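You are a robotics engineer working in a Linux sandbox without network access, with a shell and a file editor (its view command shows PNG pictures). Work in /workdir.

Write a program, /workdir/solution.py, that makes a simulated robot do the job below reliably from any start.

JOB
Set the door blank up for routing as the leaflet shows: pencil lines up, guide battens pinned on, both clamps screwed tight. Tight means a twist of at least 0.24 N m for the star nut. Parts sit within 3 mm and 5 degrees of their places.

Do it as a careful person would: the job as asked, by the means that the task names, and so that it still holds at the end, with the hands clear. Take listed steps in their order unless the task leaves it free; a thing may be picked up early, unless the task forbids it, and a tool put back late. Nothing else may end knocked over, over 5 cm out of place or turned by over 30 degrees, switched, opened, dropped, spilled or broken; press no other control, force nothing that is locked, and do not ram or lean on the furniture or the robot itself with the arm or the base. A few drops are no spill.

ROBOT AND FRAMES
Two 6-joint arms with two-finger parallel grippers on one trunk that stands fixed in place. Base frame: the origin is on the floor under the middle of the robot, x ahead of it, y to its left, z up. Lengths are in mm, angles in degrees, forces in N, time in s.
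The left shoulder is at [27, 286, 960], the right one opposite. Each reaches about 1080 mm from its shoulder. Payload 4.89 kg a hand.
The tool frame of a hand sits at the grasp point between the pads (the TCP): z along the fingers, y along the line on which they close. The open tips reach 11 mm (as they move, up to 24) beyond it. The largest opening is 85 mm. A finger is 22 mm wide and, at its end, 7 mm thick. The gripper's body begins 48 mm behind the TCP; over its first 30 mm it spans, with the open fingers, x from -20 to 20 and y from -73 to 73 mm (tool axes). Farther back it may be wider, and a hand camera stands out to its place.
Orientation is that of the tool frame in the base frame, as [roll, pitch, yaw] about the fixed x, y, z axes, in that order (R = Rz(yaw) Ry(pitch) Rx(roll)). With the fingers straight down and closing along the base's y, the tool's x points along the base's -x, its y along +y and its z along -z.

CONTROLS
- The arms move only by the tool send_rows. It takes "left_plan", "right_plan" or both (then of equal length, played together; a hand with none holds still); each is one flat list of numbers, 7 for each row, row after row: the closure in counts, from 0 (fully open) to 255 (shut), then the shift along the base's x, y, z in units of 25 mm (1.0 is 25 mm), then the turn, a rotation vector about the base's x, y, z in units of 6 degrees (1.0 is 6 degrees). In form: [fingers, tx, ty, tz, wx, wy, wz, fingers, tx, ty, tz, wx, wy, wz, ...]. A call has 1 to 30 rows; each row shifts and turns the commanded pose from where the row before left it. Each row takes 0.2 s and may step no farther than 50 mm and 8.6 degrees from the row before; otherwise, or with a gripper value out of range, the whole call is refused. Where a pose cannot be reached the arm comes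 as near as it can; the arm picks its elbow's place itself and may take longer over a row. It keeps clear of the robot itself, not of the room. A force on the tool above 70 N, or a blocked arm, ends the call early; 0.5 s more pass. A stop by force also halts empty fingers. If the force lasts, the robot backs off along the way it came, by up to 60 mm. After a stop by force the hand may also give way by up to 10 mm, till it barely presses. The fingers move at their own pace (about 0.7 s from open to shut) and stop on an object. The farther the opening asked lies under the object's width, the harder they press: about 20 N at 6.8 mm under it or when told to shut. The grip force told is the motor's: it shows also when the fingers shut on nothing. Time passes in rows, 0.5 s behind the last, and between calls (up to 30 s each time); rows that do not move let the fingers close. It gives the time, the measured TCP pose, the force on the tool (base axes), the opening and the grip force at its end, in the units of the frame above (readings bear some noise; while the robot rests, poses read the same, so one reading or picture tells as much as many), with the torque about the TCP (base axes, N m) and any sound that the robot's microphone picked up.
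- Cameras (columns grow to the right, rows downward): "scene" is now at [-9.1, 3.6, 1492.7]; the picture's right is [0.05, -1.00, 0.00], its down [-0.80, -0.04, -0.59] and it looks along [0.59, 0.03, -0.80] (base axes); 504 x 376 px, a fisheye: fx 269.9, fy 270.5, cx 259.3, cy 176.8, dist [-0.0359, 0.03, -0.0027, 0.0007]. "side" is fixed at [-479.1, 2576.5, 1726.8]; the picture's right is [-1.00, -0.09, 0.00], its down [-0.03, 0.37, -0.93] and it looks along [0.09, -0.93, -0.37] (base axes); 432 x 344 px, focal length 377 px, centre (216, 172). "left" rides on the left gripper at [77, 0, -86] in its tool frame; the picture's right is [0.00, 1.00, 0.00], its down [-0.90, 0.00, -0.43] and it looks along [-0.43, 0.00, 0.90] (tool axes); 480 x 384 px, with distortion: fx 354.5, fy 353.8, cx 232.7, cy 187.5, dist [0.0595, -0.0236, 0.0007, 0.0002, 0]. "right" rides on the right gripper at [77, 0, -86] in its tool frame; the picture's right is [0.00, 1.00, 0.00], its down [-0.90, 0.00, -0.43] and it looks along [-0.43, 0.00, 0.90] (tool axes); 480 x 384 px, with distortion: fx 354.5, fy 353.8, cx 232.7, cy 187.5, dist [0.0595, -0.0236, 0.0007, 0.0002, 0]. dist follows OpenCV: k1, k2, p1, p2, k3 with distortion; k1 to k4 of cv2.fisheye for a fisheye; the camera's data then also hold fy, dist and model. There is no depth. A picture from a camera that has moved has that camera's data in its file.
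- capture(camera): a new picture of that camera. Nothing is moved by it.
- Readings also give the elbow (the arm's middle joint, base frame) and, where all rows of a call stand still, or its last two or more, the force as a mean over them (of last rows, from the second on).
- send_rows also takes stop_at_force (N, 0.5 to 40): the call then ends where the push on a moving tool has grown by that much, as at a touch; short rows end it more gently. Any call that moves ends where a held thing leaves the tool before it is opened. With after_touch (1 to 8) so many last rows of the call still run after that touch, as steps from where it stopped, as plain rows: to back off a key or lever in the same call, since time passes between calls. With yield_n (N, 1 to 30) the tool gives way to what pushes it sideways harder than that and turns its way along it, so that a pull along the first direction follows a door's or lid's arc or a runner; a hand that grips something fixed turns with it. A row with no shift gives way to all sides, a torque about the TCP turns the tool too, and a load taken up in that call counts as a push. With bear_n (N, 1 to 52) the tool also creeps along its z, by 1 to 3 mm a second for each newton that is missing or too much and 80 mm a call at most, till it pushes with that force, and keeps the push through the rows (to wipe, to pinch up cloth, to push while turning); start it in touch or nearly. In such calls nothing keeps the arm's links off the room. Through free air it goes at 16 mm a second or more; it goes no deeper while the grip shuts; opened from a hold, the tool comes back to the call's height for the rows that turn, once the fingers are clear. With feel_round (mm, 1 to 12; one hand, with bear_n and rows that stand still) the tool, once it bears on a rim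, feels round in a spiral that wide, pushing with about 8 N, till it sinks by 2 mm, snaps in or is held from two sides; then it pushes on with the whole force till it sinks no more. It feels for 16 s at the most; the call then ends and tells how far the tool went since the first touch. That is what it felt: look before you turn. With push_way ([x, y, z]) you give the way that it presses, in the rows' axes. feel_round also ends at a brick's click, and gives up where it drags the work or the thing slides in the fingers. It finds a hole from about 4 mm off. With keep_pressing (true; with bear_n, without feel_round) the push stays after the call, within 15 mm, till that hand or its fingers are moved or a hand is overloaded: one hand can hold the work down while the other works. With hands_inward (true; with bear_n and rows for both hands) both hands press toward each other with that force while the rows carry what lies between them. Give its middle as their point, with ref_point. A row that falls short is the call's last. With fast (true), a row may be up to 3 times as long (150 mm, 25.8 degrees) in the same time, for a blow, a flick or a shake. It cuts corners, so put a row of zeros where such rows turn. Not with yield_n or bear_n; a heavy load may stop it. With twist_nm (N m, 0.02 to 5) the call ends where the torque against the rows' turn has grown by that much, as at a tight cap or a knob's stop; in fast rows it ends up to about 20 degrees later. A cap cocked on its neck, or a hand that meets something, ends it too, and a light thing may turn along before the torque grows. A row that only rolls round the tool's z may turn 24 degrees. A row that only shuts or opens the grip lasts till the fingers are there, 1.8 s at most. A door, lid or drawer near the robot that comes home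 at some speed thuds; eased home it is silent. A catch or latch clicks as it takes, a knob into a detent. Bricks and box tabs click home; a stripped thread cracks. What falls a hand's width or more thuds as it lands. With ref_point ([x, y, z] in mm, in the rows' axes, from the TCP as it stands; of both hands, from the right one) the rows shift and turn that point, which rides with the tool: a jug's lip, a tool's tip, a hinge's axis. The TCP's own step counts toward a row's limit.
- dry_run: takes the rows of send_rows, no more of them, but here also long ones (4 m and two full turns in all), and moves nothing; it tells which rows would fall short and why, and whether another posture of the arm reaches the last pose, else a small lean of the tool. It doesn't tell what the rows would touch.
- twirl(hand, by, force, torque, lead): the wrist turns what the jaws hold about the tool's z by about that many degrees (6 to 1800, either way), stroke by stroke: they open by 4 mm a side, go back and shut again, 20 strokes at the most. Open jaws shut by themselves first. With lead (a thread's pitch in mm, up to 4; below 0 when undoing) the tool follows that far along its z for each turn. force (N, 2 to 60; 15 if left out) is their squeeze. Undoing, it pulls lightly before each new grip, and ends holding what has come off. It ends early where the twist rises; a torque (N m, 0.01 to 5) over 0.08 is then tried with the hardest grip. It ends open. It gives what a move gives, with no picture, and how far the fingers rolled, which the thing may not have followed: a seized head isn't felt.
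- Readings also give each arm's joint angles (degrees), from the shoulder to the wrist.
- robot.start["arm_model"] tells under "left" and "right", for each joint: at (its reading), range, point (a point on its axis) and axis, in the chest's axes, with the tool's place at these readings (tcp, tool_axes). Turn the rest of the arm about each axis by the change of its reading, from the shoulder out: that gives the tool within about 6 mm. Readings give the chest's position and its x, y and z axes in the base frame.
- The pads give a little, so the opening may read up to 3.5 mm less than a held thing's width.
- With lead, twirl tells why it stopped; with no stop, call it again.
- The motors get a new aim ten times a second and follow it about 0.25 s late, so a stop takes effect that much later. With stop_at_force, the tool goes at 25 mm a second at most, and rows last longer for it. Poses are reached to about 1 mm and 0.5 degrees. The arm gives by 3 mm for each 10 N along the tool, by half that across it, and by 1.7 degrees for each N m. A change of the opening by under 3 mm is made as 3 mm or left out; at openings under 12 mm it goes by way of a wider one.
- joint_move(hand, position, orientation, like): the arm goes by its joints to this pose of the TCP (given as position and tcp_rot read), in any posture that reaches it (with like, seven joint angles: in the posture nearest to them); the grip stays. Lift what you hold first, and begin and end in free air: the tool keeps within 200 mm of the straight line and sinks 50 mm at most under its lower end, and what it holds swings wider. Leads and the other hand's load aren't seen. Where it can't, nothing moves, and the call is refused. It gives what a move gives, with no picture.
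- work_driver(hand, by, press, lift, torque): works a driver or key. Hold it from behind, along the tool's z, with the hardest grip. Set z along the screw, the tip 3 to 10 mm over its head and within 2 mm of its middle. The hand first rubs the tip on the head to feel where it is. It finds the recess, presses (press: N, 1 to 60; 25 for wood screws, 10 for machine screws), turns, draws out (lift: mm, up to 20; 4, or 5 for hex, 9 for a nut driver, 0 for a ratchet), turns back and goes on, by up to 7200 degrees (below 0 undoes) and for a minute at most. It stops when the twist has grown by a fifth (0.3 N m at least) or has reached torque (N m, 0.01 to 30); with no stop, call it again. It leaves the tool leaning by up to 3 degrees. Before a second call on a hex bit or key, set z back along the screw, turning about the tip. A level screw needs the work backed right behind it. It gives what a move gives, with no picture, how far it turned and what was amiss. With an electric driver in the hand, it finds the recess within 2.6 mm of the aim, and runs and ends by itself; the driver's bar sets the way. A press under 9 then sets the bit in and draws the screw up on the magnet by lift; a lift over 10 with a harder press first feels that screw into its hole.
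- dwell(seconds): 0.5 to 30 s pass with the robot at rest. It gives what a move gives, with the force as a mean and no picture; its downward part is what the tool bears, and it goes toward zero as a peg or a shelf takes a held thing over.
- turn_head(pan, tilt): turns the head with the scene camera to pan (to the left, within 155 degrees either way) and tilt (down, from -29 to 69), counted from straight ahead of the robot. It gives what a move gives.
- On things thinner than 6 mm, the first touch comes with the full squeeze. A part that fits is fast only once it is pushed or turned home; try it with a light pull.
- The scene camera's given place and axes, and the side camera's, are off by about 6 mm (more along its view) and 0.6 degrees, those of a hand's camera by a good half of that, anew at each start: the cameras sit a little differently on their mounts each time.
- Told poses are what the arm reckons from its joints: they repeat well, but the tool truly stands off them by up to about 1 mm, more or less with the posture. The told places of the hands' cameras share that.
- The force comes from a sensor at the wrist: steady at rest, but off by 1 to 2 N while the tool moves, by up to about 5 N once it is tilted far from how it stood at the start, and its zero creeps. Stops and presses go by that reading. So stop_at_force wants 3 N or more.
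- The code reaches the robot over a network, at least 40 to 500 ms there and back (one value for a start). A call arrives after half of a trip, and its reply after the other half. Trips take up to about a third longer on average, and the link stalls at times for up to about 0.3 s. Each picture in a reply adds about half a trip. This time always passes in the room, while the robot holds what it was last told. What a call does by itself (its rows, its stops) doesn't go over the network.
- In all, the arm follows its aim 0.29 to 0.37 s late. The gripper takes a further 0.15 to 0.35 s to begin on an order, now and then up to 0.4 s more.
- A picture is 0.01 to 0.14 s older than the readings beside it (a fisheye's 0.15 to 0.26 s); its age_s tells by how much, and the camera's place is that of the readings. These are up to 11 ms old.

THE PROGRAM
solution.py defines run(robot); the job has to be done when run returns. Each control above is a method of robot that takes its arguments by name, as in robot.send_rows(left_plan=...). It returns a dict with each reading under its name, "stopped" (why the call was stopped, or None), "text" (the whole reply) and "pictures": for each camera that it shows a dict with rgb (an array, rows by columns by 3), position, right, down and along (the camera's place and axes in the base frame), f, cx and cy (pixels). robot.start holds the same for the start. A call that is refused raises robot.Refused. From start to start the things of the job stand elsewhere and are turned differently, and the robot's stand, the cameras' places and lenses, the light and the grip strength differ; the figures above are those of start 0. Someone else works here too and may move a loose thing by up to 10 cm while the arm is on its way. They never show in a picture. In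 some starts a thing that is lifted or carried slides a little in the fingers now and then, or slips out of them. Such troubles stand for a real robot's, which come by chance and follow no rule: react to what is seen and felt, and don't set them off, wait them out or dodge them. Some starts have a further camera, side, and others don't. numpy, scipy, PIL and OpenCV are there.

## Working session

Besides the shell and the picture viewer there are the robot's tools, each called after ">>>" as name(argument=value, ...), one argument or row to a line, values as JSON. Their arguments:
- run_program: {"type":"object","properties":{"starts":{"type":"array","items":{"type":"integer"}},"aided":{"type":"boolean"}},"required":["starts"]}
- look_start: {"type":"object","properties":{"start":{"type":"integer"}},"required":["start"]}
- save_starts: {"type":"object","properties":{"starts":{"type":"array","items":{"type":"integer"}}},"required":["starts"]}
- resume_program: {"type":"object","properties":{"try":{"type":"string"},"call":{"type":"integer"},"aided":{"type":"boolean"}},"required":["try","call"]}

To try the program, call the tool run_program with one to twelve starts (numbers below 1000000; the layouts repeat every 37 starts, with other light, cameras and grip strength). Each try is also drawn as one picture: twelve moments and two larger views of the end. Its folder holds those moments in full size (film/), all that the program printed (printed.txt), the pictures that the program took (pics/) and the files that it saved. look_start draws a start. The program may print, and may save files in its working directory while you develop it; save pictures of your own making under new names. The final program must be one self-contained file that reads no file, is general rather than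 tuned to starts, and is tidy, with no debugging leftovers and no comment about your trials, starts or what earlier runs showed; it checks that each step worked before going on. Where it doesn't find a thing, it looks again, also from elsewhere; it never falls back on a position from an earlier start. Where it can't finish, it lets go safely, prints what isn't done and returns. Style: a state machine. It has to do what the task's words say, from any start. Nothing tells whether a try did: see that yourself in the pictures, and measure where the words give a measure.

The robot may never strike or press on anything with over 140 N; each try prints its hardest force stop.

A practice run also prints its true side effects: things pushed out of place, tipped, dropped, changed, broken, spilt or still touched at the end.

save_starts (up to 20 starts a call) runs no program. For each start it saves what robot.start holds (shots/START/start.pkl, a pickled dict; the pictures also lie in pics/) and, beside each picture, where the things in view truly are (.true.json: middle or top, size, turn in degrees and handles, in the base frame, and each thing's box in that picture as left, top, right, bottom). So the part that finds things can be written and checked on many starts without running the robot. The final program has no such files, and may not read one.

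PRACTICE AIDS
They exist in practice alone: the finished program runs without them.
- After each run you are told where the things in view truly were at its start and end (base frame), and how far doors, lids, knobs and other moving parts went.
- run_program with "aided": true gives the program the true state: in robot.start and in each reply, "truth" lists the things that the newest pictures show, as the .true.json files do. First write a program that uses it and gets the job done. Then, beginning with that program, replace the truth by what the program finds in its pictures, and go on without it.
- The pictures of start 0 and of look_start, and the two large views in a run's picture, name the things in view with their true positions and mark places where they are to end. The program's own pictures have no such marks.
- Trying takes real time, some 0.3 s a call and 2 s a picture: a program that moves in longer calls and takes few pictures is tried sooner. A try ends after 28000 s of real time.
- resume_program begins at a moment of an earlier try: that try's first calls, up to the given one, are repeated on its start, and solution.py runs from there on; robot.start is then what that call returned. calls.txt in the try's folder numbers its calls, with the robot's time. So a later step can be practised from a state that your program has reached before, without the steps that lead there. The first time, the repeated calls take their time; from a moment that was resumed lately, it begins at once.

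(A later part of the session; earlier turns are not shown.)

```bash
cd /workdir && cat src/c_view.py src/d_parts.py
```

```text
# ---------------------------------------------------------------- pictures and model fitting
class View:
    """A hand camera's picture, with the pose of the tool and the camera."""

    def __init__(self, picture, arm):
        self.rgb = picture["rgb"].astype(np.float32)
        self.height, self.width = self.rgb.shape[:2]
        self.K = np.array([[picture["f"], 0, picture["cx"]], [0, picture["fy"], picture["cy"]], [0, 0, 1.0]])
        self.dist = np.array(picture["dist"], float)
        self.tone = cv2.GaussianBlur(np.log(self.rgb + 20.0), (0, 0), 0.6)
        self.level = cv2.GaussianBlur(self.rgb, (0, 0), 0.6)
        u, _, vt = np.linalg.svd(np.array([picture["right"], picture["down"], picture["along"]], float).T)
        self.tool = Pose(arm.pose.p, u @ vt @ MOUNT.R.T)
        self.hand, self.opening = arm.hand, arm.opening
        self.remount(arm.mount)

    def remount(self, mount):
        self.camera = self.tool * mount
        pieces = [self.tool(piece * [1, side, 1]) for side in (-1, 1) for piece in finger_pieces(self.opening)]
        self.hidden = self.silhouette(pieces, 3)

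    def silhouette(self, hulls, grow):
        """The pixels that these convex solids cover, widened by so many."""
        mask = np.zeros((self.height, self.width), np.uint8)
        for hull in hulls:
            cv2.fillConvexPoly(mask, cv2.convexHull(self.project(hull).round().astype(np.int32)), 1)
        return cv2.dilate(mask, np.ones((2 * grow + 1,) * 2, np.uint8)) > 0

    @cached_property
    def colours(self):
        """Masks of the table and of the parts' colours, told from the table's own hue and brightness."""
        logs = np.log(cv2.GaussianBlur(self.rgb, (0, 0), 1.0) + 6.0)
        tones = np.dstack([logs[..., 0] - logs[..., 1], logs[..., 1] - logs[..., 2], logs[..., 1]])
        brown = (tones[..., 0] > tones[..., 1]) & (tones[..., 0] > 0.2) & ~self.hidden
        table = np.median(tones[brown], 0) if brown.mean() > 0.05 else (0.5, 0.3, np.median(tones[..., 2]) - 0.9)
        red, yellow, light = np.moveaxis(tones - table, 2, 0)
        blue = red + yellow + tones[..., 0] + tones[..., 1] < -1.12
        wood = ((yellow - red > 0.2) & (yellow > -0.1) & (light > -0.1)) | ((light > 0.6) & ~blue)
        dark = (red < -0.18) & ((yellow < -0.08) | (light < -0.5)) & ~blue & (light < 0.45)
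        return {"table": (np.abs(red) < 0.2) & (np.abs(yellow) < 0.2) & (light < 0.6),
                "wood": wood, "blue": blue, "dark": dark, "any": wood | blue | dark}

    def project(self, points, camera=None):
        q, k = (camera or self.camera).local(points), self.dist
        x, y = q[..., 0] / np.maximum(q[..., 2], 1.0), q[..., 1] / np.maximum(q[..., 2], 1.0)
        r2 = np.minimum(x * x + y * y, 1.2)
        gain = 1 + r2 * (k[0] + r2 * (k[1] + r2 * k[4]))
        a = x * gain + 2 * k[2] * x * y + k[3] * (r2 + 2 * np.minimum(x * x, 1.2))
        b = y * gain + 2 * k[3] * x * y + k[2] * (r2 + 2 * np.minimum(y * y, 1.2))
        return np.clip(np.stack([a * self.K[0, 0] + self.K[0, 2], b * self.K[1, 1] + self.K[1, 2]], -1), -3e3, 3e3)

    def on_level(self, pixels, z):
        """Where the rays through these pixels meet the height z."""
        pixels = np.asarray(pixels, float).reshape(-1, 1, 2)
        rays = np.c_[cv2.undistortPoints(pixels, self.K, self.dist).reshape(-1, 2), np.ones(len(pixels))] @ self.camera.R.T
        return self.camera.p + rays * ((z - self.camera.p[2]) / np.minimum(rays[:, 2], -1e-3))[:, None]

    def inside(self, pixels, margin=2):
        u, v = pixels[..., 0], pixels[..., 1]
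        return (u > margin) & (v > margin) & (u < self.width - 1 - margin) & (v < self.height - 1 - margin)

    def shows(self, pixels, margin=2):
        ok = self.inside(pixels, margin)
        at = np.where(ok[..., None], pixels, 0).round().astype(int)
        return ok & ~self.hidden[at[..., 1], at[..., 0]]


def sample(image, pixels):
    grid = np.asarray(pixels, np.float32).reshape(len(pixels), -1, 2)
    values = cv2.remap(image, grid[..., 0], grid[..., 1], cv2.INTER_LINEAR, borderMode=cv2.BORDER_REPLICATE)
    return values.reshape(pixels.shape[:-1] + image.shape[2:])


class Shape:
    """A model: solid boxes and upright rods, and the edges that pictures show of it."""

    def __init__(self):
        self.boxes, self.rods, self.flanks = [], [], []
        self.points, self.tangents = np.zeros((0, 3)), np.zeros((0, 3))

    def add_edge(self, points, tangents):
        self.points = np.vstack([self.points, points])
        self.tangents = np.vstack([self.tangents, np.broadcast_to(tangents, points.shape)])

    def line(self, a, b, spacing=3.0):
        a, b = np.array(a, float), np.array(b, float)
        count = max(3, int(norm(b - a) / spacing))
        self.add_edge(a + np.linspace(0, 1, count + 2)[1:-1, None] * (b - a), unit(b - a))

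    def outline(self, corners, z, spacing=3.0):
        for a, b in zip(corners, corners[1:] + corners[:1]):
            self.line((*a, z), (*b, z), spacing)

    def ring(self, x, y, z, radius, count=16):
        t = np.arange(count) * 2 * np.pi / count
        points = np.c_[x + radius * np.cos(t), y + radius * np.sin(t), np.full(count, z)]
        self.add_edge(points, unit(np.roll(points, -1, 0) - np.roll(points, 1, 0)))

    def prism(self, corners, height, spacing=3.0):
        self.outline(corners, height, spacing)
        self.outline(corners, 0, 2 * spacing)
        for corner in corners:
            self.line((*corner, 0), (*corner, height), spacing)

    def solid(self, xs, ys, zs):
        self.boxes.append(np.sort([xs, ys, zs], axis=1).astype(float).T)

    def rod(self, x, y, zs, radius):
        self.rods.append((np.array([x, y], float), zs, radius))

    def flank(self, x, y, zs, radii):
        """An upright cylinder or cone, of which pictures show the two sides."""
        heights = np.arange(zs[0] + 0.5, zs[1], 1.0)
        self.flanks.append((np.array([x, y], float), heights, np.interp(heights, zs, radii), np.diff(radii)[0] / np.diff(zs)[0]))

    def edges(self, eye):
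        """Edge points and tangents as seen from eye."""
        points, tangents = [self.points], [self.tangents]
        for middle, heights, radii, slope in self.flanks:
            towards = eye[:2] - middle
            sine = np.clip((radii[0] + slope * (eye[2] - heights[0])) / max(norm(towards), 1e-6), -0.99, 0.99)
            for side in (-1, 1):
                outward = unit(sine * towards + side * np.sqrt(1 - sine ** 2) * towards[::-1] * [-1, 1])
                points.append(np.c_[middle + radii[:, None] * outward, heights])
                tangents.append(np.tile(unit(np.r_[slope * outward, 1.0]), (len(heights), 1)))
        return np.vstack(points), np.vstack(tangents)

    def hulls(self):
        """The corners of each solid."""
        t = np.arange(12) * np.pi / 6
        return ([np.array(list(itertools.product(*box.T))) for box in self.boxes]
                + [np.array([(*(middle + radius * np.array([np.cos(a), np.sin(a)])), z) for a in t for z in zs])
                   for middle, zs, radius in self.rods])

    def hides(self, pose, points, eye, grow=-0.15):
        """Which points the solids, grown by so much, hide from the eye."""
        points, eye = pose.local(points), pose.local(eye)
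        ray = eye - points
        ray[np.abs(ray) < 1e-9] = 1e-9
        spans = []
        for low, high in self.boxes:
            a, b = (low - grow - points) / ray, (high + grow - points) / ray
            spans.append((np.minimum(a, b).max(1), np.maximum(a, b).min(1)))
        for middle, zs, radius in self.rods:
            offset, length = points[:, :2] - middle, (ray[:, :2] ** 2).sum(1)
            nearest = -(offset * ray[:, :2]).sum(1) / length
            half = np.sqrt(np.maximum(nearest ** 2 - ((offset ** 2).sum(1) - (radius + grow) ** 2) / length, 0))
            a, b = (zs[0] - grow - points[:, 2]) / ray[:, 2], (zs[1] + grow - points[:, 2]) / ray[:, 2]
            spans.append((np.maximum(nearest - half, np.minimum(a, b)), np.minimum(nearest + half, np.maximum(a, b))))
        return np.any([(near < far) & (far > 0) & (near < 1) for near, far in spans] + [np.zeros(len(ray), bool)], 0)


def rectangle(half_x, half_y):
    return [(-half_x, -half_y), (half_x, -half_y), (half_x, half_y), (-half_x, half_y)]


class Trace:
    """The visible edge points of a shape in a view, with the picture's contrast across each of them."""

    STEP = 0.5

    def __init__(self, view, shape, pose, others=(), reach=4.0, masked=True):
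        eye = view.camera.p
        points, tangents = shape.edges(pose.local(eye))
        placed = pose(points)
        pixels = view.project(placed)
        along = view.project(pose(points + tangents)) - pixels
        length = norm(along)
        scale = view.K[0, 0] / norm(placed - eye)
        keep = (view.shows if masked else view.inside)(pixels) & (length > 0.25 * scale) & ~shape.hides(pose, placed, eye)
        for other, where in others:
            keep[keep] = ~other.hides(where, placed[keep], eye)
        self.view, self.points, self.pixels = view, points[keep], pixels[keep]
        self.count, self.lengthwise = int(keep.sum()), np.abs(tangents[keep, 0]) > 0.9999
        along = along[keep] / length[keep, None]
        self.normals = along[:, ::-1] * [1, -1]
        self.offsets = np.arange(-reach - 1, reach + 1.01, self.STEP)
        if self.count == 0:
            self.contrast = self.slope = np.zeros((0, len(self.offsets)))
            return
        grid = self.pixels[:, None] + self.offsets[:, None] * self.normals[:, None]
        self.contrast, self.slope = (
            np.linalg.norm(np.gradient(sum(sample(image, grid + t * along[:, None]) for t in (-1.2, 0, 1.2)) / 3,
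                                       self.STEP, axis=1), axis=2) * view.inside(grid, 0)
            for image in (view.tone, view.level))

    @property
    def clearness(self):
        """How clearly, on the whole, the picture has an edge near each point."""
        best = self.contrast.max(1)
        return (best / (best + 0.12)).sum() / (self.count + 10)

    def peaks(self, expected, width):
        """For each point the offset of the clearest edge near the expected one, and its weight."""
        c, s, rows = self.contrast, self.slope, np.arange(self.count)
        peak = (s[:, 1:-1] >= s[:, :-2]) & (s[:, 1:-1] > s[:, 2:])
        clear = c[:, 1:-1] / (c[:, 1:-1] + 0.12)
        merit = peak * clear * np.exp(-0.5 * ((self.offsets[1:-1] - expected[:, None]) / width) ** 2)
        best = merit.argmax(1) + 1
        a, b, d = s[rows, best - 1], s[rows, best], s[rows, best + 1]
        found = self.offsets[best] + self.STEP * np.clip(0.5 * (a - d) / np.minimum(a - 2 * b + d, -1e-6), -0.5, 0.5)
        return found, np.clip((c[rows, best] - 0.02) / 0.08, 0, 1) * (merit.max(1) > 0)

    def shift(self, pose, camera=None):
        """How far across the edges the points move in the picture when the shape stands at pose."""
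        return ((self.view.project(pose(self.points), camera) - self.pixels) * self.normals).sum(1)


def settle_edges(traces, shifts, x, spread, widths):
    """Robust least squares on parameters x with prior spreads about zero; shifts(x) gives each trace's edge shifts."""
    x, spread = x.copy(), np.asarray(spread, float)
    free = np.flatnonzero(spread > 0)
    base = np.concatenate(shifts(x))
    jacobian = np.stack([(np.concatenate(shifts(x + np.eye(len(x))[i] * 0.05)) - base) / 0.05 for i in free], 1)
    for width in widths:
        expected = shifts(x)
        found, weight = (np.concatenate(v) for v in zip(*[t.peaks(e, 1.5 * width) for t, e in zip(traces, expected)]))
        miss = found - np.concatenate(expected)
        for _ in range(2):
            w = weight / (1 + (miss / width) ** 2) ** 2 / 0.6 ** 2
            normal = jacobian.T @ (jacobian * w[:, None]) + np.diag(spread[free] ** -2.0)
            step = np.linalg.solve(normal, jacobian.T @ (w * miss) - x[free] / spread[free] ** 2)
            x[free] += step
            miss = miss - jacobian @ step
    return x, weight * (np.abs(miss) < 1.0)


def passes(reach):
    """Search widths (pixels) of the passes of a fit, from coarse to fine."""
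    return [(r, (r / 2.2, r / 3, r / 4)) for r in (reach * 0.55 ** k for k in range(5)) if r > 4] + [(3, (1.4, 1, 0.7, 0.5))]


def fit_pose(shape, pose, views, spread, others=(), reach=6.0, pivot=None):
    """The pose near the given one at which the shape's edges match the views, and the share of them that do.

    The spread tells how freely it may shift and turn, in its own axes or in those of a pivot. Edges along the
    shape's length and across it count alike, so that a long thing cannot match at a wrong place along itself."""
    pivot = pivot or pose
    x, attached = np.zeros(6), pivot.inv() * pose
    for width, widths in passes(reach):
        traces = [t for t in (Trace(view, shape, pivot.nudged(x) * attached, others, width) for view in views) if t.count]
        if sum(t.count for t in traces) < 15:
            return pose, 0.0
        x, matched = settle_edges(traces, lambda v: [t.shift(pivot.nudged(v) * attached) for t in traces], x, spread, widths)
    lengthwise = np.concatenate([t.lengthwise for t in traces])
    shares = [matched[group].mean() for group in (lengthwise, ~lengthwise) if group.sum() >= 8]
    return pivot.nudged(x) * attached, float(np.mean(shares)) * min(1.0, len(matched) / 40)


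# ---------------------------------------------------------------- the jig and its parts
# The jig's frame lies at the middle of its board's top, with the studs on its y axis.
# A part's frame lies at the middle of its underside, with x along its length; a pin's under its head.

BOARD = 15.0
SIGNS = (-1, 1)


def jig_shape():
    shape = Shape()
    shape.solid((-103.8, 103.8), (-194.8, 194.8), (-BOARD, 0))
    shape.outline(rectangle(103.8, 194.8), 0, 5.0)
    for b in SIGNS:
        for a in SIGNS:
            stop = (85.8, 120.8), (63.1, 120.8), (63.1, 133.8), (98.8, 133.8), (98.8, 98.1), (85.8, 98.1)
            shape.prism([(a * x, b * y) for x, y in stop], 41.5, 2.0)
            shape.solid((a * 63.1, a * 98.8), (b * 120.8, b * 133.8), (0, 41.5))
            shape.solid((a * 85.8, a * 98.8), (b * 98.1, b * 133.8), (0, 41.5))
            shape.ring(a * 88.2, b * 180.1, 0, 3.5, 8)
            shape.rod(a * 57, b * 70, (0, 10), 4.0)
        shape.prism([(x, b * 175 + y) for x, y in rectangle(21.9, 10.8)], 45.8, 2.0)
        shape.solid((-21.9, 21.9), (b * 164.2, b * 185.8), (0, 45.8))
        shape.rod(0, b * 146, (0, 74), 3.95)
        shape.flank(0, b * 146, (48, 70), (3.95, 3.95))
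        shape.ring(0, b * 146, 73.8, 3.15)
    return shape


def finger_shape(opening):
    """The sharp edges of the pads, in the tool's frame."""
    shape, tip = Shape(), tip_reach(opening) - 1.7
    for side in SIGNS:
        inner, outer = side * (opening / 2 - 0.5), side * (opening / 2 + 7.7)
        shape.line((9.64, inner, tip), (9.64, outer, tip), 0.8)
        shape.line((-6.6, inner, tip), (6.6, inner, tip), 0.7)
        shape.line((-9.64, inner, tip - 4), (-9.64, inner, tip - 25), 1.0)
        shape.line((9.64, outer, tip), (9.64, outer, tip - 5), 0.8)
    return shape


def slab(length, width, height, holes=(), radius=0.0):
    shape = Shape()
    shape.solid((-length / 2, length / 2), (-width / 2, width / 2), (0, height))
    shape.prism(rectangle(length / 2, width / 2), height, 3.0 if length > 100 else 2.0)
    for x, y in holes:
        shape.ring(x, y, height, radius, 24)
    return shape


def door_shape():
    shape = slab(240, 170, 12, rectangle(108, 73), 3.1)
    for a in SIGNS:
        shape.ring(a * 28, 0, 12, 17.8, 60)
    return shape


def batten_shape(length, laps_low):
    """A batten with a half lap and a hole at each end."""
    shape, end, shoulder = Shape(), length / 2, length / 2 - 24.8
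    shape.solid((-shoulder, shoulder), (-12, 12), (0, 16))
    shape.solid((-end, end), (-12, 12), (0, 8) if laps_low else (8, 16))
    shape.outline(rectangle(shoulder if laps_low else end, 12), 16, 3.0 if laps_low else 2.5)
    shape.outline(rectangle(end if laps_low else shoulder, 12), 0, 6.0)
    for a in SIGNS:
        shape.ring(a * (end - 12), 0, 8 if laps_low else 16, 3.6, 24)
        if laps_low:
            shape.outline([(a * (end - 12.4) + x, y) for x, y in rectangle(12.4, 12)], 8, 2.0)
    return shape


def edgewise_shape(length, lap_side):
    """A batten on its edge, with its underside toward -y."""
    shape, end, shoulder = Shape(), length / 2, length / 2 - 24.8
    shape.solid((-shoulder, shoulder), (-8, 8), (0, 24))
    shape.solid((-end, end), (0, 8 * lap_side), (0, 24))
    half = [(end, 8 * lap_side), (end, 0), (shoulder, 0), (shoulder, -8 * lap_side)]
    shape.prism(half + [(-x, y) for x, y in half[::-1]], 24, 2.0)
    return shape


def rest_shape():
    shape = Shape()
    shape.solid((-77, 77), (-10, 10), (0, 14))
    for a in SIGNS:
        shape.solid((a * 77, a * 92), (-55, 55), (0, 22))
        shape.prism([(a * 84.5 + x, y) for x, y in rectangle(7.5, 55)], 22)
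    return shape


def nut_shape(hub_up):
    shape, star = Shape(), (1, 10) if hub_up else (10, 19)
    shape.rod(0, 0, (0, 19), 9.0)
    shape.rod(0, 0, star, 14.0)
    for a in np.arange(6) * np.pi / 3:
        shape.rod(13.5 * np.cos(a), 13.5 * np.sin(a), star, 4.2)
    for z in (star[0] - 0.5, star[1] + 0.6):
        shape.ring(0, 0, z, 16.3 + 1.9 * np.cos(np.arange(72) * np.pi / 6), 72)
    for radius in (4.2, 9.0) if hub_up else ():
        shape.ring(0, 0, 20, radius, int(5 * radius))
    return shape


def pin_shape():
    shape = Shape()
    shape.rod(0, 0, (0, 12.5), 7.0)
    shape.rod(0, 0, (12.5, 14), 5.5)
    shape.rod(0, 0, (-21.5, 0), 3.0)
    shape.rod(0, 0, (-26, -21.5), 1.0)
    for zs, radii in (((0, 12.5), (7, 7)), ((-21.5, -0.5), (3, 3)), ((-26, -21.5), (1, 3))):
        shape.flank(0, 0, zs, radii)
    shape.ring(0, 0, 0, 7.0, 40)
    shape.ring(0, 0, 14, 5.5, 36)
    shape.ring(0, 0, -26, 1.0, 10)
    return shape


class Kind:
    """A kind of thing: its size as it lies, its model, its colour and, for the job's parts, where they belong.

    A part that has fallen over counts as a kind of its own, one of the postures of the proper kind."""

    def __init__(self, name, size, shape, colour, count=1, seats=(), period=180, lying=Pose()):
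        self.name, self.size, self.shape, self.colour = name, np.array(size, float), shape, colour
        self.count, self.seats, self.period, self.lying = count, list(seats), period, lying
        self.proper, self.postures, self.righted = self, [self], None
        self.rests = [flat(0, 0, 0, yaw) for yaw in {60: (0, 15, 30, 45), 180: (0,), 360: (0, 180)}[period]]
        self.corners = np.vstack(shape.hulls())
        self.skin = box_skin(*zip(self.corners.min(0), self.corners.max(0)), 12.0)
        tops = [box_skin(*zip(low[:2] + 4, high[:2] - 4), (high[2],) * 2, 5.0) for low, high in shape.boxes]
        _, (low, high), radius = max(shape.rods, key=lambda rod: rod[2], default=(0, (0, 0), 0))
        self.patch = np.vstack(tops or [box_skin(*[(-radius / 3, radius / 3)] * 2, (low + 4, high - 2), 2.0)])
        self.core = np.vstack([box_skin(*zip(hull.min(0) + 3.5, hull.max(0) - 3.5), 6.0) for hull in shape.hulls()[:2]])

    def tipped(self, axis, degrees):
        """Its pose when it is turned so far and set down on the origin."""
        corners = self.corners @ turn(axis, degrees).T
        return Pose((*-corners[:, :2].mean(0), -corners[:, 2].min()), turn(axis, degrees))

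    def add_posture(self, size, shape, period, righting):
        """A way to lie from which it has to be turned about an axis by so many degrees."""
        kind = Kind(self.name, size, shape, self.colour, self.count, period=period)
        kind.proper, kind.righted = self, kind.tipped(*righting)
        self.postures.append(kind)


JIG = Kind("jig", (207.6, 389.6, 0), jig_shape(), "wood")
STRIP = Kind("backing strip", (238, 56, 18), slab(238, 56, 18, [(-70, 0), (70, 0)], 4.75), "wood", 2,
             [flat(x, 0, 0, 90) for x in (57, -57)])
DOOR = Kind("door blank", (240, 170, 12), door_shape(), "wood", 1, [flat(0, 0, 18, 90)])
LONG = Kind("long batten", (240, 24, 16), batten_shape(240, True), "wood", 2, [flat(x, 0, 30, 90) for x in (73, -73)])
SHORT = Kind("short batten", (170, 24, 16), batten_shape(170, False), "wood", 2, [flat(0, y, 30) for y in (108, -108)])
PIN = Kind("guide pin", (40, 14, 14), pin_shape(), "blue", 4, [flat(x, y, 46) for x in (73, -73) for y in (-108, 108)],
           period=360, lying=Pose((0, 0, 7), turn("y", 90)))
BAR = Kind("clamp bar", (80, 24, 12), slab(80, 24, 12, [(0, 0)], 4.75), "blue", 2, [flat(0, y, 46, 90) for y in (146, -146)])
NUT = Kind("star nut", (34, 34, 20), nut_shape(False), "dark", 2, [flat(0, y, 58) for y in (146, -146)], period=60)
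BLOCK = Kind("pin block", (140, 40, 22), slab(140, 40, 22), "wood")
REST = Kind("door rest", (184, 110, 22), rest_shape(), "wood")
ORDER = (STRIP, DOOR, LONG, SHORT, PIN, BAR, NUT)

LONG.add_posture((240, 24, 16), batten_shape(240, False), 180, ("y", 180))
LONG.add_posture((240, 16, 24), edgewise_shape(240, -1), 360, ("x", 45))
SHORT.add_posture((170, 24, 16), batten_shape(170, True), 180, ("y", 180))
SHORT.add_posture((170, 16, 24), edgewise_shape(170, 1), 360, ("x", 45))
BAR.add_posture((80, 12, 24), slab(80, 12, 24), 180, ("x", 42))
NUT.add_posture((34, 34, 20), nut_shape(True), 60, ("y", -107))
NUT.rests += [flat(0, 0, 0, yaw) * NUT.tipped("y", 47) * spin for yaw in range(0, 360, 20) for spin in NUT.rests]


class Thing:
    """A thing on the bench. Support tells how well pictures match it; seat is its place in the jig, once it is there."""

    def __init__(self, kind, pose, support=0.0):
        self.kind, self.pose, self.support, self.seat = kind, pose, support, None

    @property
    def model(self):
        return self.kind.shape, self.pose

    def __repr__(self):
        return "%s at %s" % (self.kind.name, self.pose)
```

```bash
cd /workdir && cat src/e_bench.py
```

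```text
# ---------------------------------------------------------------- what is known of the bench

MAP_CORNER, MAP_SIZE = np.array([350.0, -850.0]), (1000, 1700)
MARGINS = (8, 4, 2, 1)


class Bench:
    """The table, the jig and the things on them, as far as they have been seen."""

    def __init__(self, table, wall):
        self.table, self.wall, self.front = table, wall, None
        self.jig = None
        self.things = []
        self.failed_grips = Counter()
        self.clutter = np.zeros(MAP_SIZE, np.float32)
        self.backdrop = np.zeros(MAP_SIZE, bool)

    def loose(self, kind=None):
        return [t for t in self.things if t.seat is None and kind in (None, t.kind.proper)]

    def without(self, thing):
        rest = copy.copy(self)
        rest.things = [t for t in self.things if t is not thing]
        return rest

    def models(self):
        return [(JIG.shape, self.jig)] + [t.model for t in self.things]

    def on_table(self, points, inset=-15):
        """Which points lie over the table, and not behind the foot of the leaflet."""
        return (points[..., 0] > self.front + inset) & (points[..., 1] > self.wall) & ~self.backdrop[tuple(map_cells(points).T)]

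    def fills(self, points):
        """Which of the points lie in the table or in something known."""
        inside = points[..., 2] < self.table
        for shape, pose in self.models():
            local = pose.local(points)
            for low, high in shape.boxes:
                inside |= ((low < local) & (local < high)).all(-1)
        return inside

    def over(self, kind, seat):
        """The parts in or over a seat, besides those that are seated below it, the highest first."""
        place, later = self.jig * seat, ORDER[ORDER.index(kind) + 1:]
        parts = [t for t in self.things if t.kind.proper in (later if t.seat else ORDER)
                 and (np.abs(place.local(t.pose(t.kind.skin))[:, :2]) < np.abs(kind.skin[:, :2]).max(0) + 2).all(1).any()]
        return sorted(parts, key=lambda t: -t.pose(t.kind.skin)[:, 2].mean() - ORDER.index(t.kind.proper))


def map_cells(points):
    return np.clip((points[..., :2] - MAP_CORNER).round().astype(int), 0, np.array(MAP_SIZE) - 1)


class Relief:
    """The bench as a map of heights in 1 mm cells, widened by each of the margins; tells what a hand would meet."""

    def __init__(self, bench):
        self.bench = bench
        heights = bench.clutter.copy()
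        hulls = [pose(hull) for shape, pose in bench.models() for hull in shape.hulls()] if bench.jig else []
        for hull in sorted(hulls, key=lambda h: h[:, 2].max()):
            cells = cv2.convexHull(((hull[:, :2] - MAP_CORNER)[:, ::-1] * 16).round().astype(np.int32))
            cv2.fillConvexPoly(heights, cells, float(hull[:, 2].max() - bench.table), shift=4)
        heights = np.maximum(heights, bench.clutter)
        self.layers = {}
        for margin in range(1, MARGINS[0] + 1):
            heights = cv2.dilate(heights, cv2.getStructuringElement(cv2.MORPH_CROSS if margin % 2 else cv2.MORPH_RECT, (3, 3)))
            if margin in MARGINS:
                self.layers[margin] = heights

    def gaps(self, points, margin):
        """The heights of the points over whatever stands within the margin of them."""
        cells = map_cells(points)
        return points[:, 2] - self.layers[margin][cells[:, 0], cells[:, 1]] - self.bench.table

    def gap(self, points, margin):
        return -np.inf if points[:, 1].min() < self.bench.wall + margin + 4 else self.gaps(points, margin).min()

    def reaches(self, hand, tool, spare=2.0):
        """Whether the arm gets there with its links clear of the wall and the bench."""
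        reach, roll, joints = posture(hand, tool)
        if reach < spare or abs(roll) > ROLL_LIMIT or joints[:, 1].min() < self.bench.wall + LINK_RADIUS + spare - 2:
            return False
        around = np.array([(0, 0, -1), (0.7, 0, -0.7), (-0.7, 0, -0.7), (0, 0.7, -0.7), (0, -0.7, -0.7)]) * (LINK_RADIUS - 12)
        return self.gap((joints[:, None] + around).reshape(-1, 3), 4) > 3 + min(spare, 2)

    def room(self, tool, opening):
        """The widest margin that the hand keeps from everything round it, or 0."""
        fingers, body = (tool(points) for points in hand_skin(round(opening)))
        for margin in MARGINS:
            if self.gap(fingers, margin) > 0.4 and self.gap(body, max(margin, 2)) > 3:
                return margin
        return 0

    def passable(self, hand, way, skin):
        """Whether the hand and its load, given as points in the tool's frame, go freely along the waypoints."""
        for start, goal in zip(way, way[1:]):
            upright = norm(goal.p[:2] - start.p[:2]) < 0.5 and np.abs(goal.R - start.R).max() < 0.01
            if not all(self.reaches(hand, tool, -1.0) and (upright or self.gap(tool(skin), 8) > 8)
                       for tool in sweep(hand, start, goal, 15.0)):
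                return False
        return True

    def exits(self, hand, end, height, skin):
        """Free ways from a pose up to a height over the table and aside, each with how far aside it leads."""
        top = end.raised(max(0.0, self.bench.table + height - end(skin)[:, 2].min()))
        rise = next((p for p in (top, end.raised((top.p[2] - end.p[2]) / 2)) if posture(hand, p)[0] > 0), end)
        home = unit((SHOULDERS[hand] - end.p) * [1, 1, 0])
        for pull in np.array([(0, 0, 0), (0, 50, 0), (-70, 0, 0), (-60, 50, 0), (0, 120, 0), 130 * home, (-140, 120, 0), 240 * home]):
            way = [end, rise, drawn_in(hand, top.moved(pull))]
            if self.passable(hand, way, skin):
                yield norm(pull), way

    def route(self, hand, start, goal, skin):
        """Waypoints of a free way: straight, else over the things between, else round by the table's front."""
        if self.passable(hand, [start, goal], skin):
            return [start, goal]
        for count, height in itertools.product((1, 3, 8), (35, 60, 90, 125, 170, 230)):
            pairs = itertools.product(*(itertools.islice(self.exits(hand, end, height, skin), count) for end in (start, goal)))
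            for (_, out), (_, back) in sorted(pairs, key=lambda pair: pair[0][0] + pair[1][0]):
                if self.passable(hand, [out[-1], back[-1]], skin):
                    return without_repeats(out + back[::-1])
        return None

    def low_rows(self, hand, way, skin):
        """Rows along the way, lowered to pass just over what stands under them, so that a load has not far to fall."""
        rows = way[:1] + rows_along(hand, way, 32.0)
        heights, loads = np.array([tool.p[2] for tool in rows]), np.array([tool(skin) for tool in rows])
        along = np.r_[0, norm(np.diff(loads[..., :2], axis=0)).max(1).clip(0, 30).cumsum()]
        spare = np.minimum([self.gap(load, 8) - 12 for load in loads], loads[..., 2].min(1) - self.bench.table - 36).clip(0)
        spare[[0, -1]] = 0
        needed = (heights - spare - (np.abs(along[:, None] - along) - 30).clip(0)).max(1)
        low = without_repeats([tool.at_height(z) for tool, z in zip(rows, np.minimum(heights, needed))])
        return (low if self.passable(hand, low, skin) else rows)[1:]


def drawn_in(hand, tool):
    """The pose, moved toward the shoulder as far as it takes to be within easy reach."""
    inward = unit((SHOULDERS[hand] - tool.p) * [1, 1, 0])
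    for _ in range(20):
        if posture(hand, tool)[0] > 8:
            break
        tool = tool.moved(8 * inward)
    return tool


def vantages(hand, relief, target, distance, yaw=0.0, yaws=(0, 25, -25, 50, -50, 90, -90)):
    """Tool poses that show the target clear of the fingers, the most upright and least turned first."""
    options = []
    for swing, tilt, skew in itertools.product(yaws, range(-20, 41, 10), (0, 12, -12, 24, -24, 36, -36)):
        tool = hand_pose((0, 0, 0), yaw + swing, tilt, skew)
        camera = tool * MOUNT
        sight = camera.R @ unit(np.array([0, -0.12, 1.0]))
        slant = np.degrees(np.arccos(-sight[2]))
        options.append((slant + abs(swing) / 6 + abs(skew) / 10, tool.moved(target - distance * sight - camera.p)))
    for _, tool in sorted(options, key=lambda option: option[0]):
        if relief.reaches(hand, tool, 8.0) and relief.gap(tool(ANY_OPENING), 8) > 12:
            yield tool
```

```bash
cd /workdir && cat src/f_find.py
```

```text
# ---------------------------------------------------------------- finding things

CELL = 2.0
ON_TABLE = (6, 6, 0.3, 0, 0, 5)
PIN_AT_REST = (3, 3, 0.3, 0, 0, 8)


def hulls_of(models):
    return [pose(hull) for shape, pose in models for hull in shape.hulls()]


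class Mosaic:
    """The views laid on a level plane in cells of 2 mm, leaving out what the fingers and known things cover."""

    def __init__(self, views, z, known=(), grow=1):
        rim = np.vstack([v.on_level([(0, 0), (v.width, 0), (0, v.height), (v.width, v.height)], z) for v in views])
        self.corner = np.maximum(rim[:, :2].min(0), (480, -800)) // CELL * CELL
        far = np.maximum(np.minimum(rim[:, :2].max(0), (1250, 800)), self.corner + 20)
        x, y = np.meshgrid(*(np.arange(a, b, CELL) for a, b in zip(self.corner, far)), indexing="ij")
        points, hulls = np.dstack([x, y, np.full_like(x, z)]), hulls_of(known)
        self.views, self.pixels, self.weights = views, [], []
        for view in views:
            pixels = view.project(points)
            free = sample((~(view.hidden | view.silhouette(hulls, grow))).astype(np.float32), pixels) > 0.9
            self.pixels.append(pixels)
            self.weights.append((free & view.inside(pixels)) * unit(view.camera.p - points)[..., 2] ** 16)
        self.seen = sum(self.weights) > 0

    def layers(self, colour):
        return [sample(v.colours[colour].astype(np.float32), pixels) for v, pixels in zip(self.views, self.pixels)]

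    def share(self, colour):
        """How much of each cell has this colour, with the most upright views counting most."""
        total = sum(w * layer for w, layer in zip(self.weights, self.layers(colour)))
        return (total / np.maximum(sum(self.weights), 1e-30)).astype(np.float32)

    def place(self, cell):
        return self.corner + CELL * np.asarray(cell, float)


def rectangles(mosaic, kind, limit):
    """Places (x, y, yaw) where a patch of the kind's size and colour stands free, the best first."""
    both = np.dstack([mosaic.share(kind.colour), mosaic.seen.astype(np.float32)])
    if both[..., 0].sum() < 0.4 * kind.size[0] * kind.size[1] / CELL ** 2:
        return []
    length, width = (max(1, int(s / CELL) - 3) for s in kind.size[:2])
    ends, sides = (int(s / 2 / CELL) + 3 for s in kind.size[:2])
    side, found = int(np.hypot(*both.shape[:2])), []
    for yaw in np.arange(0, min(kind.period, 180), np.clip(500 / kind.size[0], 2, 15)):
        spin = turn("z", yaw)[:2, :2]
        shift = np.array(both.shape[:2]) / 2 - spin @ (side / 2, side / 2)
        turned = cv2.warpAffine(both, np.c_[spin[::-1, ::-1], shift[::-1]], (side, side), flags=cv2.WARP_INVERSE_MAP)
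        filled, seen = cv2.split(cv2.blur(turned, (width, length)))
        across, along = cv2.blur(turned[..., 0], (width, 2)), cv2.blur(turned[..., 0], (2, length))
        border = (np.maximum(np.roll(across, ends, 0), np.roll(across, -ends, 0))
                  + np.maximum(np.roll(along, sides, 1), np.roll(along, -sides, 1)))
        score = (filled / np.maximum(seen, 0.55) - 0.4 * border + 0.2 * (seen - 1)).astype(np.float32)
        for _ in range(limit):
            _, best, _, (column, row) = cv2.minMaxLoc(score)
            if best < 0.45:
                break
            found.append((best, *mosaic.place(spin @ (row, column) + shift), yaw))
            score[max(0, row - ends):row + ends, max(0, column - sides):column + sides] = 0
    kept = []
    for _, x, y, yaw in sorted(found, reverse=True):
        if not any((np.abs(flat(a, b, 0, c).local((x, y, 0))[:2]) < kind.size[:2] * 0.6).all() for a, b, c in kept):
            kept.append((x, y, yaw))
    return kept[:limit]


def nearest_views(views, point, count=3):
    """Those views that show the point best."""
    showing = [v for v in views if v.inside(v.project(point), -40)]
    return sorted(showing, key=lambda v: norm(v.project(point) - (v.width / 2, v.height * 0.4)))[:count]


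def ranked(things):
    return sorted(things, key=lambda thing: -thing.support)


def fit_at(kind, place, views, known, spread):
    """The best fit of a kind among the ways in which it may rest on a place."""
    poses = [place * rest for rest in kind.rests]
    fits = [fit_pose(kind.shape, pose, views, spread, known, 7.0, place) for pose in poses[:4]]
    if max(support for _, support in fits) < 0.75:
        poses = sorted(poses[4:], key=lambda pose: -sum(Trace(view, kind.shape, pose, reach=3).clearness for view in views))
        fits += [fit_pose(kind.shape, pose, views, spread, known, 7.0, place) for pose in poses[:16]]
    return Thing(kind, *max(fits, key=lambda fit: fit[1]))


def flat_fits(kind, views, table, known):
    """The things of a kind that lie on the table (the door: on its rest) besides the known, the best first."""
    level, found = table + (REST.size[2] if kind is DOOR else 0), []
    for x, y, yaw in rectangles(Mosaic(views, level + 0.7 * kind.size[2], known), kind, kind.count + 2):
        place = flat(x, y, level, yaw)
        found += ranked(fit_at(posture, place, nearest_views(views, place.p), known, ON_TABLE) for posture in kind.postures)[:1]
    return ranked(thing for thing in found if thing.support > 0.55 and colour_share(thing, views, known)[0] > 0.3)


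SHANK = np.array([(0, 0, z) for z in range(-21, -2, 2)], float)


def pin_pose(head, yaw, rise):
    """A pin with its head's middle here and its shank rising by so many degrees."""
    return Pose(head, turn("z", yaw) @ turn("y", 90 + rise)) * Pose((0, 0, -7))


def lying_pin_fits(head, views, bench):
    """Fits of a pin that lies on its head here, for the directions in which a shank stands out most."""
    poses = [pin_pose(head, yaw, 0) for yaw in range(0, 360, 6)]
    lines = np.array([[pose(SHANK + (0, y, 0)) for y in (-5.5, 0, 5.5)] for pose in poses])
    contrast = np.zeros(len(poses))
    for view in views:
        pixels = view.project(lines)
        left, middle, right = np.moveaxis(sample(view.tone, pixels), 1, 0)
        contrast += (np.minimum(norm(middle - left), norm(middle - right)).clip(0, 0.5) * view.shows(pixels).all(1)).mean(1)
    peaks = (contrast >= np.maximum(np.roll(contrast, 1), np.roll(contrast, -1))) & (contrast > 0.7 * contrast.max())
    fits = []
    for i in [i for i in np.argsort(-contrast) if peaks[i] and contrast[i] > 0.07 * len(views)][:3]:
        propped = [pin_pose(head, 6 * i, rise) for rise in range(0, 52, 2)]
        free = ~bench.fills(np.array([pose(SHANK) for pose in propped]) - 3 * UP).any(1)
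        fits.append(fit_pose(PIN.shape, propped[free.argmax()], views, PIN_AT_REST, bench.models(), 4.5, flat(*head)))
    return [(pose, support) for pose, support in fits if bench.fills(pose(SHANK)).mean() < 0.3]


def leans(pose, bench):
    """Whether a pin can stand like this: its tip on something, its head against something, and clear of both."""
    collar = np.array([(11 * np.cos(a), 11 * np.sin(a), z) for a in np.arange(12) * np.pi / 6 for z in (-4, 7)])
    return (bench.fills(pose((0, 0, -26)) - 6 * UP) and bench.fills(pose(collar)).any()
            and not bench.fills(pose(SHANK) + UP).any())


def leaning_pin_fits(head, views, bench):
    """Fits of a pin that holds its head up here."""
    poses = [pin_pose(head, yaw, rise) for rise in range(-84, -11, 12) for yaw in np.arange(0, 360, 14 / np.cos(np.radians(rise)))]
    poses = sorted((pose for pose in poses if leans(pose, bench)),
                   key=lambda pose: -sum(Trace(view, PIN.shape, pose, reach=2).clearness for view in views))
    fits = [fit_pose(PIN.shape, pose, views, (3, 3, 3, 6, 6, 0), bench.models(), 4.5, pose * Pose((0, 0, 7)))
            for pose in poses[:5]]
    return [(pose, support - 0.1) for pose, support in fits if pose.lean < 75 and leans(pose, bench)]


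def pin_fits(view, centre, views, bench):
    """Fits of a pin to a blue patch: lying on something level, or where the other views show blue too."""
    ray = np.array([view.on_level(centre, bench.table + height)[0] for height in np.arange(7, 90, 2.0)])
    heads = [view.on_level(centre, level + 7)[0] for level in (bench.table, *(bench.jig.p[2] + np.array([0, 18, 30, 46])))]
    heads = [h for h in heads if bench.fills(h - 9 * UP) and not bench.fills(h)] or heads[:1]
    showing = lambda head: [v for v in nearest_views(views, head) if v.shows(v.project(head))]
    fits = [fit for head in heads for fit in lying_pin_fits(head, showing(head), bench)]
    votes = sum(sample(v.colours["blue"].astype(np.float32), v.project(ray)) * v.shows(v.project(ray)) for v in views)
    agreed = ray[votes > votes.max() - 0.5]
    if max((fit[1] for fit in fits), default=0) < 0.7 and np.ptp(agreed[:, 2]) < 45 and agreed[:, 2].mean() > bench.table + 13:
        fits += leaning_pin_fits(agreed.mean(0), showing(agreed.mean(0)), bench)
    return fits


def head_centres(view, bench):
    """Pixels at which the view may show the head of an unknown pin; a large patch may be several that touch."""
    known = hulls_of(t.model for t in bench.things if t.kind.colour == "blue")
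    count, labels = cv2.connectedComponents((view.colours["blue"] & ~view.hidden & ~view.silhouette(known, 2)).astype(np.uint8))
    for label in range(1, count):
        pixels = np.argwhere(labels == label)[:, ::-1].astype(float)
        point = view.on_level(pixels.mean(0), bench.table + 7)[0]
        area = len(pixels) * (norm(point - view.camera.p) / view.K[0, 0]) ** 2
        if 70 < area < 750 and bench.on_table(point):
            pixels = pixels[np.argsort(pixels @ np.linalg.eigh(np.cov(pixels.T))[1][:, 1])]
            for heads in range(1 + int(area / 450), 2 + int(area / 270)):
                yield from (part.mean(0) for part in np.array_split(pixels, heads))


def find_pins(views, bench):
    """The pins that the views show besides the known ones, the best first."""
    fits, pins = [], []
    for view in views:
        for centre in head_centres(view, bench):
            sure = [pose((0, 0, 7)) for pose, support in fits if support > 0.7]
            if all(norm(view.on_level(centre, head[2])[0] - head) > 9 for head in sure):
                fits += sorted(pin_fits(view, centre, views, bench), key=lambda fit: fit[1])[-1:]
    for pose, support in sorted(fits, key=lambda fit: -fit[1]):
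        head = pose((0, 0, 7))
        if support > 0.45 and all(norm(view.on_level(view.project(head), other[2])[0] - other) > 10
                                  for other in (pin.pose((0, 0, 7)) for pin in pins) for view in nearest_views(views, head, 1)):
            pins.append(Thing(PIN, pose, support))
    return pins


def find_jig(views, table):
    """The jig's pose, from its board's size and its edges; None where no view shows it."""
    fits = [fit_pose(JIG.shape, flat(x, y, table + BOARD, wrap(yaw, 180)), views, (10, 10, 10, 0, 0, 3), reach=14.0)
            for x, y, yaw in rectangles(Mosaic(views, table + BOARD), JIG, 3)]
    pose, support = max(fits, key=lambda fit: fit[1], default=(None, 0))
    return pose if support > 0.25 else None


def calibrate(views, jig):
    """The camera's true mount on the hand and the jig's pose, from views of the jig and of the hand's own pads."""
    spread = (2.5, 2.5, 2.5, 0.4, 0.4, 0.4, 6, 6, 6, 0, 0, 2)
    x = np.zeros(12)
    for width, widths in passes(10.0) + passes(3.0):
        for view in views:
            view.remount(MOUNT.nudged(x))
        on_jig = [t for t in (Trace(v, JIG.shape, jig.nudged(x[6:]), reach=width) for v in views) if t.count]
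        on_pads = [Trace(v, finger_shape(v.opening), v.tool, reach=1.5 * width, masked=False) for v in views[-2:]]

        def shifts(values):
            mount, pose = MOUNT.nudged(values), jig.nudged(values[6:])
            return ([t.shift(pose, t.view.tool * mount) for t in on_jig]
                    + [t.shift(t.view.tool, t.view.tool * mount) for t in on_pads])

        x, matched = settle_edges(on_jig + on_pads, shifts, x, spread, widths)
    for view in views:
        view.remount(MOUNT.nudged(x))
    return MOUNT.nudged(x), jig.nudged(x[6:]), float(matched.mean())


def table_edge(views, table, axis):
    """The least x (axis 0) or y (axis 1) at which the views show table."""
    mosaic = Mosaic(views, table)
    counts = cv2.erode((mosaic.share("table") > 0.5).astype(np.uint8), np.ones((5, 5), np.uint8)).sum(1 - axis)
    wide = np.flatnonzero(counts * CELL > 80)
    return mosaic.corner[axis] + CELL * (wide[0] - 2) if len(wide) else None


def map_clutter(views, bench):
    """Heights for whatever else stands on the table: small things count as low, a wide board as leaning back."""
    mosaic = Mosaic(views, bench.table, bench.models(), grow=4)
    bare = np.any([(layer < 0.5) & (w > 0) for layer, w in zip(mosaic.layers("any"), mosaic.weights)], 0)
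    other = (mosaic.seen & ~bare).astype(np.uint8)
    first = np.maximum((np.array([bench.front + 8, bench.wall + 24]) - mosaic.corner) // CELL, 0).astype(int)
    other[:first[0]] = other[:, :first[1]] = 0
    other = cv2.morphologyEx(other, cv2.MORPH_OPEN, np.ones((5, 5), np.uint8))
    count, labels, stats, _ = cv2.connectedComponentsWithStats(other)
    heights = np.zeros(other.shape + (2,), np.float32)
    for label in range(1, count):
        patch = labels == label
        if stats[label, cv2.CC_STAT_WIDTH] * CELL > 250:
            heights[patch, 1] = 1
        else:
            heights[patch, 0] = 85 if patch.sum() * CELL ** 2 > 5000 else 25
    to_map = np.c_[np.eye(2) * CELL, (mosaic.corner - MAP_CORNER)[::-1]]
    heights, board = cv2.split(cv2.warpAffine(heights, to_map, MAP_SIZE[::-1], flags=cv2.INTER_NEAREST))
    bench.backdrop = np.maximum.accumulate(board, 0) > 0
    bench.clutter = np.maximum(heights, np.minimum(2.4 * np.cumsum(bench.backdrop, 0), 280)).astype(np.float32)


def find_things(views, bench, kinds):
    """Adds to the bench's things those of these kinds that the views show besides the known ones."""
    for kind in kinds:
        missing = kind.count - sum(t.kind.proper is kind for t in bench.things)
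        if missing > 0:
            found = find_pins(views, bench) if kind is PIN else flat_fits(kind, views, bench.table, bench.models())
            bench.things += found[:missing]


FLAT_KINDS = (DOOR, STRIP, LONG, SHORT, BLOCK, BAR, NUT)


def colour_share(thing, views, others):
    """How much of the thing's top the views show, and how much of that has its colour."""
    points = thing.pose(thing.kind.patch)
    seen, coloured = np.zeros(len(points), bool), np.zeros(len(points), bool)
    for view in views:
        pixels = view.project(points)
        shown = view.shows(pixels)
        for shape, pose in others:
            shown &= ~shape.hides(pose, points, view.camera.p)
        seen |= shown
        coloured |= shown & (sample(view.colours[thing.kind.colour].astype(np.float32), pixels) > 0.5)
    return seen.mean(), coloured.sum() / max(1, seen.sum())


def refit(thing, views, bench):
    """Brings a loose thing's pose up to date; tells whether it still lies about there."""
    kind, others = thing.kind, bench.without(thing).models()
    if kind is PIN:
        fits = [fit_pose(PIN.shape, thing.pose, views, PIN_AT_REST, others, 4.5, flat(*thing.pose((0, 0, 7))))]
        fits += [(t.pose, t.support - 0.05) for t in find_pins(views, bench.without(thing)) if norm(t.pose.p - thing.pose.p) < 15]
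    else:
        fits = [fit_pose(kind.shape, thing.pose, views, ON_TABLE, others, 7.0, flat(*thing.pose.p))]
    fits = [fit for fit in fits if fit[1] > 0.45 and colour_share(Thing(kind, fit[0]), views, others)[1] > 0.6]
    thing.pose = max(fits, key=lambda fit: fit[1], default=[thing.pose])[0]
    return bool(fits)


def refresh(views, bench, wanted=None):
    """Follows the loose things in view; returns those that have gone from their places."""
    gone = []
    for thing in bench.loose():
        seen, coloured = colour_share(thing, views, bench.without(thing).models())
        if (seen > 0.6 or thing is wanted) and not refit(thing, views, bench) and (coloured < 0.85 or thing is wanted):
            gone.append(thing)
    bench.things = [t for t in bench.things if t not in gone or t.kind is REST]
    find_things(views, bench, FLAT_KINDS + (PIN,))
    return gone


def fit_in_hand(kind, view, known, others=()):
    """The pose of a held thing and how well it matches: about as known, or slid and turned between the pads."""
    y, z = view.tool.R[:, 1], known.R[:, 2]
    if kind is PIN:
        middle, firm, free = known((0, 0, 7)), (0.2, 0.4, 1.0, 3.0, 0.5, 0), (1.5, 0.4, 2.0, 3.0, 6.0, 0)
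        slides = itertools.product((0,), (0,), range(-4, 9, 2), (-3, 0, 3), range(-48, 49, 6), (0,))
    else:
        middle, firm, free = view.tool((0, 0, 16)), (2.0, 0.4, 1.0, 0.6, 1.0, 0.7), (3.0, 0.4, 2.0, 0.6, 3.0, 0.7)
        slides = itertools.product(range(-8, 9, 2), (0,), (-9, -5, -1, 3), (0,), range(-18, 19, 4), (0,))
    x = unit(cross(y, z))
    pivot = Pose(middle, np.c_[x, cross(z, x), z])
    moved = lambda change: (pivot.nudged(change) * pivot.inv() * known, pivot.nudged(change))
    stays = [moved((0, 0, 0, swing, 0, 0)) for swing in ((0, -3, 3) if kind is PIN else (0,))]
    best = max((fit_pose(kind.shape, pose, [view], firm, others, 5.0, at) for pose, at in stays), key=lambda fit: fit[1])
    if best[1] < 0.9:
        starts = sorted(map(moved, slides), key=lambda start: -Trace(view, kind.shape, start[0], others, 1.5).clearness)
        slid = max((fit_pose(kind.shape, pose, [view], free, others, 4.0, at) for pose, at in starts[:6]), key=lambda fit: fit[1])
        if slid[1] > best[1] + (0.12 if kind in (PIN, NUT) else 0.06):
            return slid
    return best


# ---------------------------------------------------------------- finding a part that has fallen

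def edge_field(view, bench):
    """The direction of the edges over the table, as a doubled angle's cosine and sine, leaving out those of known things."""
    dy, dx = np.gradient(view.tone, axis=(0, 1))
    field = np.dstack([(dx * dx - dy * dy).sum(2), (2 * dx * dy).sum(2)]) / ((dx * dx + dy * dy).sum(2) + 0.07 ** 2)[..., None]
    pixels, known = np.indices((view.width, view.height)).T, bench.models()
    elsewhere = ~bench.on_table(view.on_level(pixels, bench.table), 0).reshape(view.hidden.shape)
    explained = cv2.dilate(elsewhere.astype(np.uint8), np.ones((15, 15), np.uint8)) | view.hidden
    for model in known:
        trace = Trace(view, *model, known, 0.0)
        for pixel, normal in zip(trace.pixels, trace.normals):
            ends = [tuple((pixel + side * 2.5 * normal[::-1] * [1, -1]).round().astype(int)) for side in SIGNS]
            cv2.line(explained, *ends, 1, 4)
    return (field * (1 - explained)[..., None]).astype(np.float32)


def resting_states(kind, relief, places, inset):
    """For rows (x, y, yaw): rows (x, y, z, yaw, pitch, roll) of the part lying as low as it can on what is there."""
    u, v = (np.linspace(-1, 1, int(size / 9) + 2, dtype=np.float32) * (size / 2 - inset) for size in kind.size[:2])
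    c, s = (f(np.radians(places[:, 2]))[:, None, None] for f in (np.cos, np.sin))
    cells = map_cells(places[:, None, None, :2] + np.stack([c * u[:, None] - s * v, s * u[:, None] + c * v], -1))
    under = relief.layers[2][cells[..., 0], cells[..., 1]]
    slopes = np.array([0] + [side * a for a in (0.03, 0.06, 0.1, 0.15, 0.21, 0.28, 0.37, 0.5, 0.7) for side in SIGNS], np.float32)
    along = np.stack([(under - a * u[:, None]).max(1) for a in slopes], 1)
    heights = np.stack([(along - b * v).max(2) for b in slopes], 2) + 2 * (np.abs(slopes)[:, None] + np.abs(slopes))
    a, b = np.unravel_index(heights.reshape(len(places), -1).argmin(1), heights.shape[1:])
    return np.c_[places[:, :2], relief.bench.table + heights.min((1, 2)), places[:, 2],
                 np.degrees(np.arctan(np.c_[-slopes[a], slopes[b]]))]


def edge_match(kind, states, views, fields):
    """How well the edges of the part's top meet edges in the views, for each row of states."""
    top = np.flatnonzero(kind.shape.points[:, 2] > 0.49 * kind.size[2])
    top = top[np.linspace(0, len(top) - 1, 60).astype(int)]
    turns = Rotation.from_euler("ZYX", states[:, 3:], degrees=True).as_matrix().transpose(0, 2, 1)
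    points, tangents = kind.shape.points[top] @ turns + states[:, None, :3], kind.shape.tangents[top] @ turns
    match = np.zeros(len(states))
    for view, field in zip(views, fields):
        pixels = view.project(points)
        x, y = np.moveaxis(unit(view.project(points + tangents) - pixels + 1e-9), 2, 0)
        match -= ((sample(field, pixels) * np.dstack([x * x - y * y, 2 * x * y])).sum(2) * view.inside(pixels)).mean(1)
    return match


def lies_still(thing, relief):
    """Whether a thing can lie so: sunk into nothing, and borne on both sides of its middle."""
    kind, pose = thing.kind, thing.pose
    borne = kind.skin[relief.gaps(pose(kind.skin), 4) < 5, 0]
    return relief.bench.fills(pose(kind.core)).mean() < 0.1 and borne.min(initial=99) < 8 and borne.max(initial=-99) > -8


def find_fallen(kind, views, bench, near, spread):
    """Fits of a part that lies anyhow, on the jig or on other things, within about the spread (mm) of a pose."""
    random, relief, known = np.random.default_rng(0), Relief(bench), bench.models()
    fields = [edge_field(view, bench) for view in views]
    blurred = lambda width: [cv2.GaussianBlur(field, (0, 0), width) for field in fields]
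    coarse, states = blurred(3.5), []
    for scale, inset in itertools.product(np.linspace(0.1, 1, int(spread / 9)) * spread, (1.0, 6.0)):
        places = random.normal((*near.p[:2], near.yaw), scale * np.array([1, 1, 110 / kind.size[0]]), (2000, 3))
        places[::2, 2] += 180
        batch = resting_states(kind, relief, places, inset)
        states.append(batch[np.argsort(-edge_match(kind, batch, views, coarse))[:8]])
    states = np.vstack(states)
    step = np.array([3, 3, 4, 250 / kind.size[0], 350 / kind.size[0], min(4, 200 / kind.size[1])])
    for width in (3.5, 3.0, 2.5, 2.0, 2.0, 1.5, 1.5, 1.0):
        tries = states[:, None] + random.normal(0, step * width / 3, (len(states), 40, 6)) * (np.arange(40) > 0)[:, None]
        match = edge_match(kind, tries.reshape(-1, 6), views, blurred(width)).reshape(len(states), -1)
        states = tries[np.arange(len(states)), match.argmax(1)][np.argsort(-match.max(1))[:max(12, len(states) * 2 // 3)]]
    poses = [Pose(state[:3], Rotation.from_euler("ZYX", state[3:], degrees=True).as_matrix()) for state in states]
    things = [Thing(kind, *fit_pose(kind.shape, pose, views, (4, 4, 4, 4, 4, 4), known, 6.0)) for pose in poses]
    return [thing for thing in things if lies_still(thing, relief) and colour_share(thing, views, known)[1] > 0.6]


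def locate(kind, views, bench, near, spread):
    """Fits of a part that is not among the known things, round about a pose."""
    if kind is PIN:
        return find_pins(views, bench)
    found = flat_fits(kind, views, bench.table, bench.models())
    if not found or found[0].support < 0.85:
        for thing in (t for posture in kind.postures for t in find_fallen(posture, views, bench, near, spread)):
            found.append(Thing(thing.kind, thing.pose, thing.support - 0.05))
    return found
```

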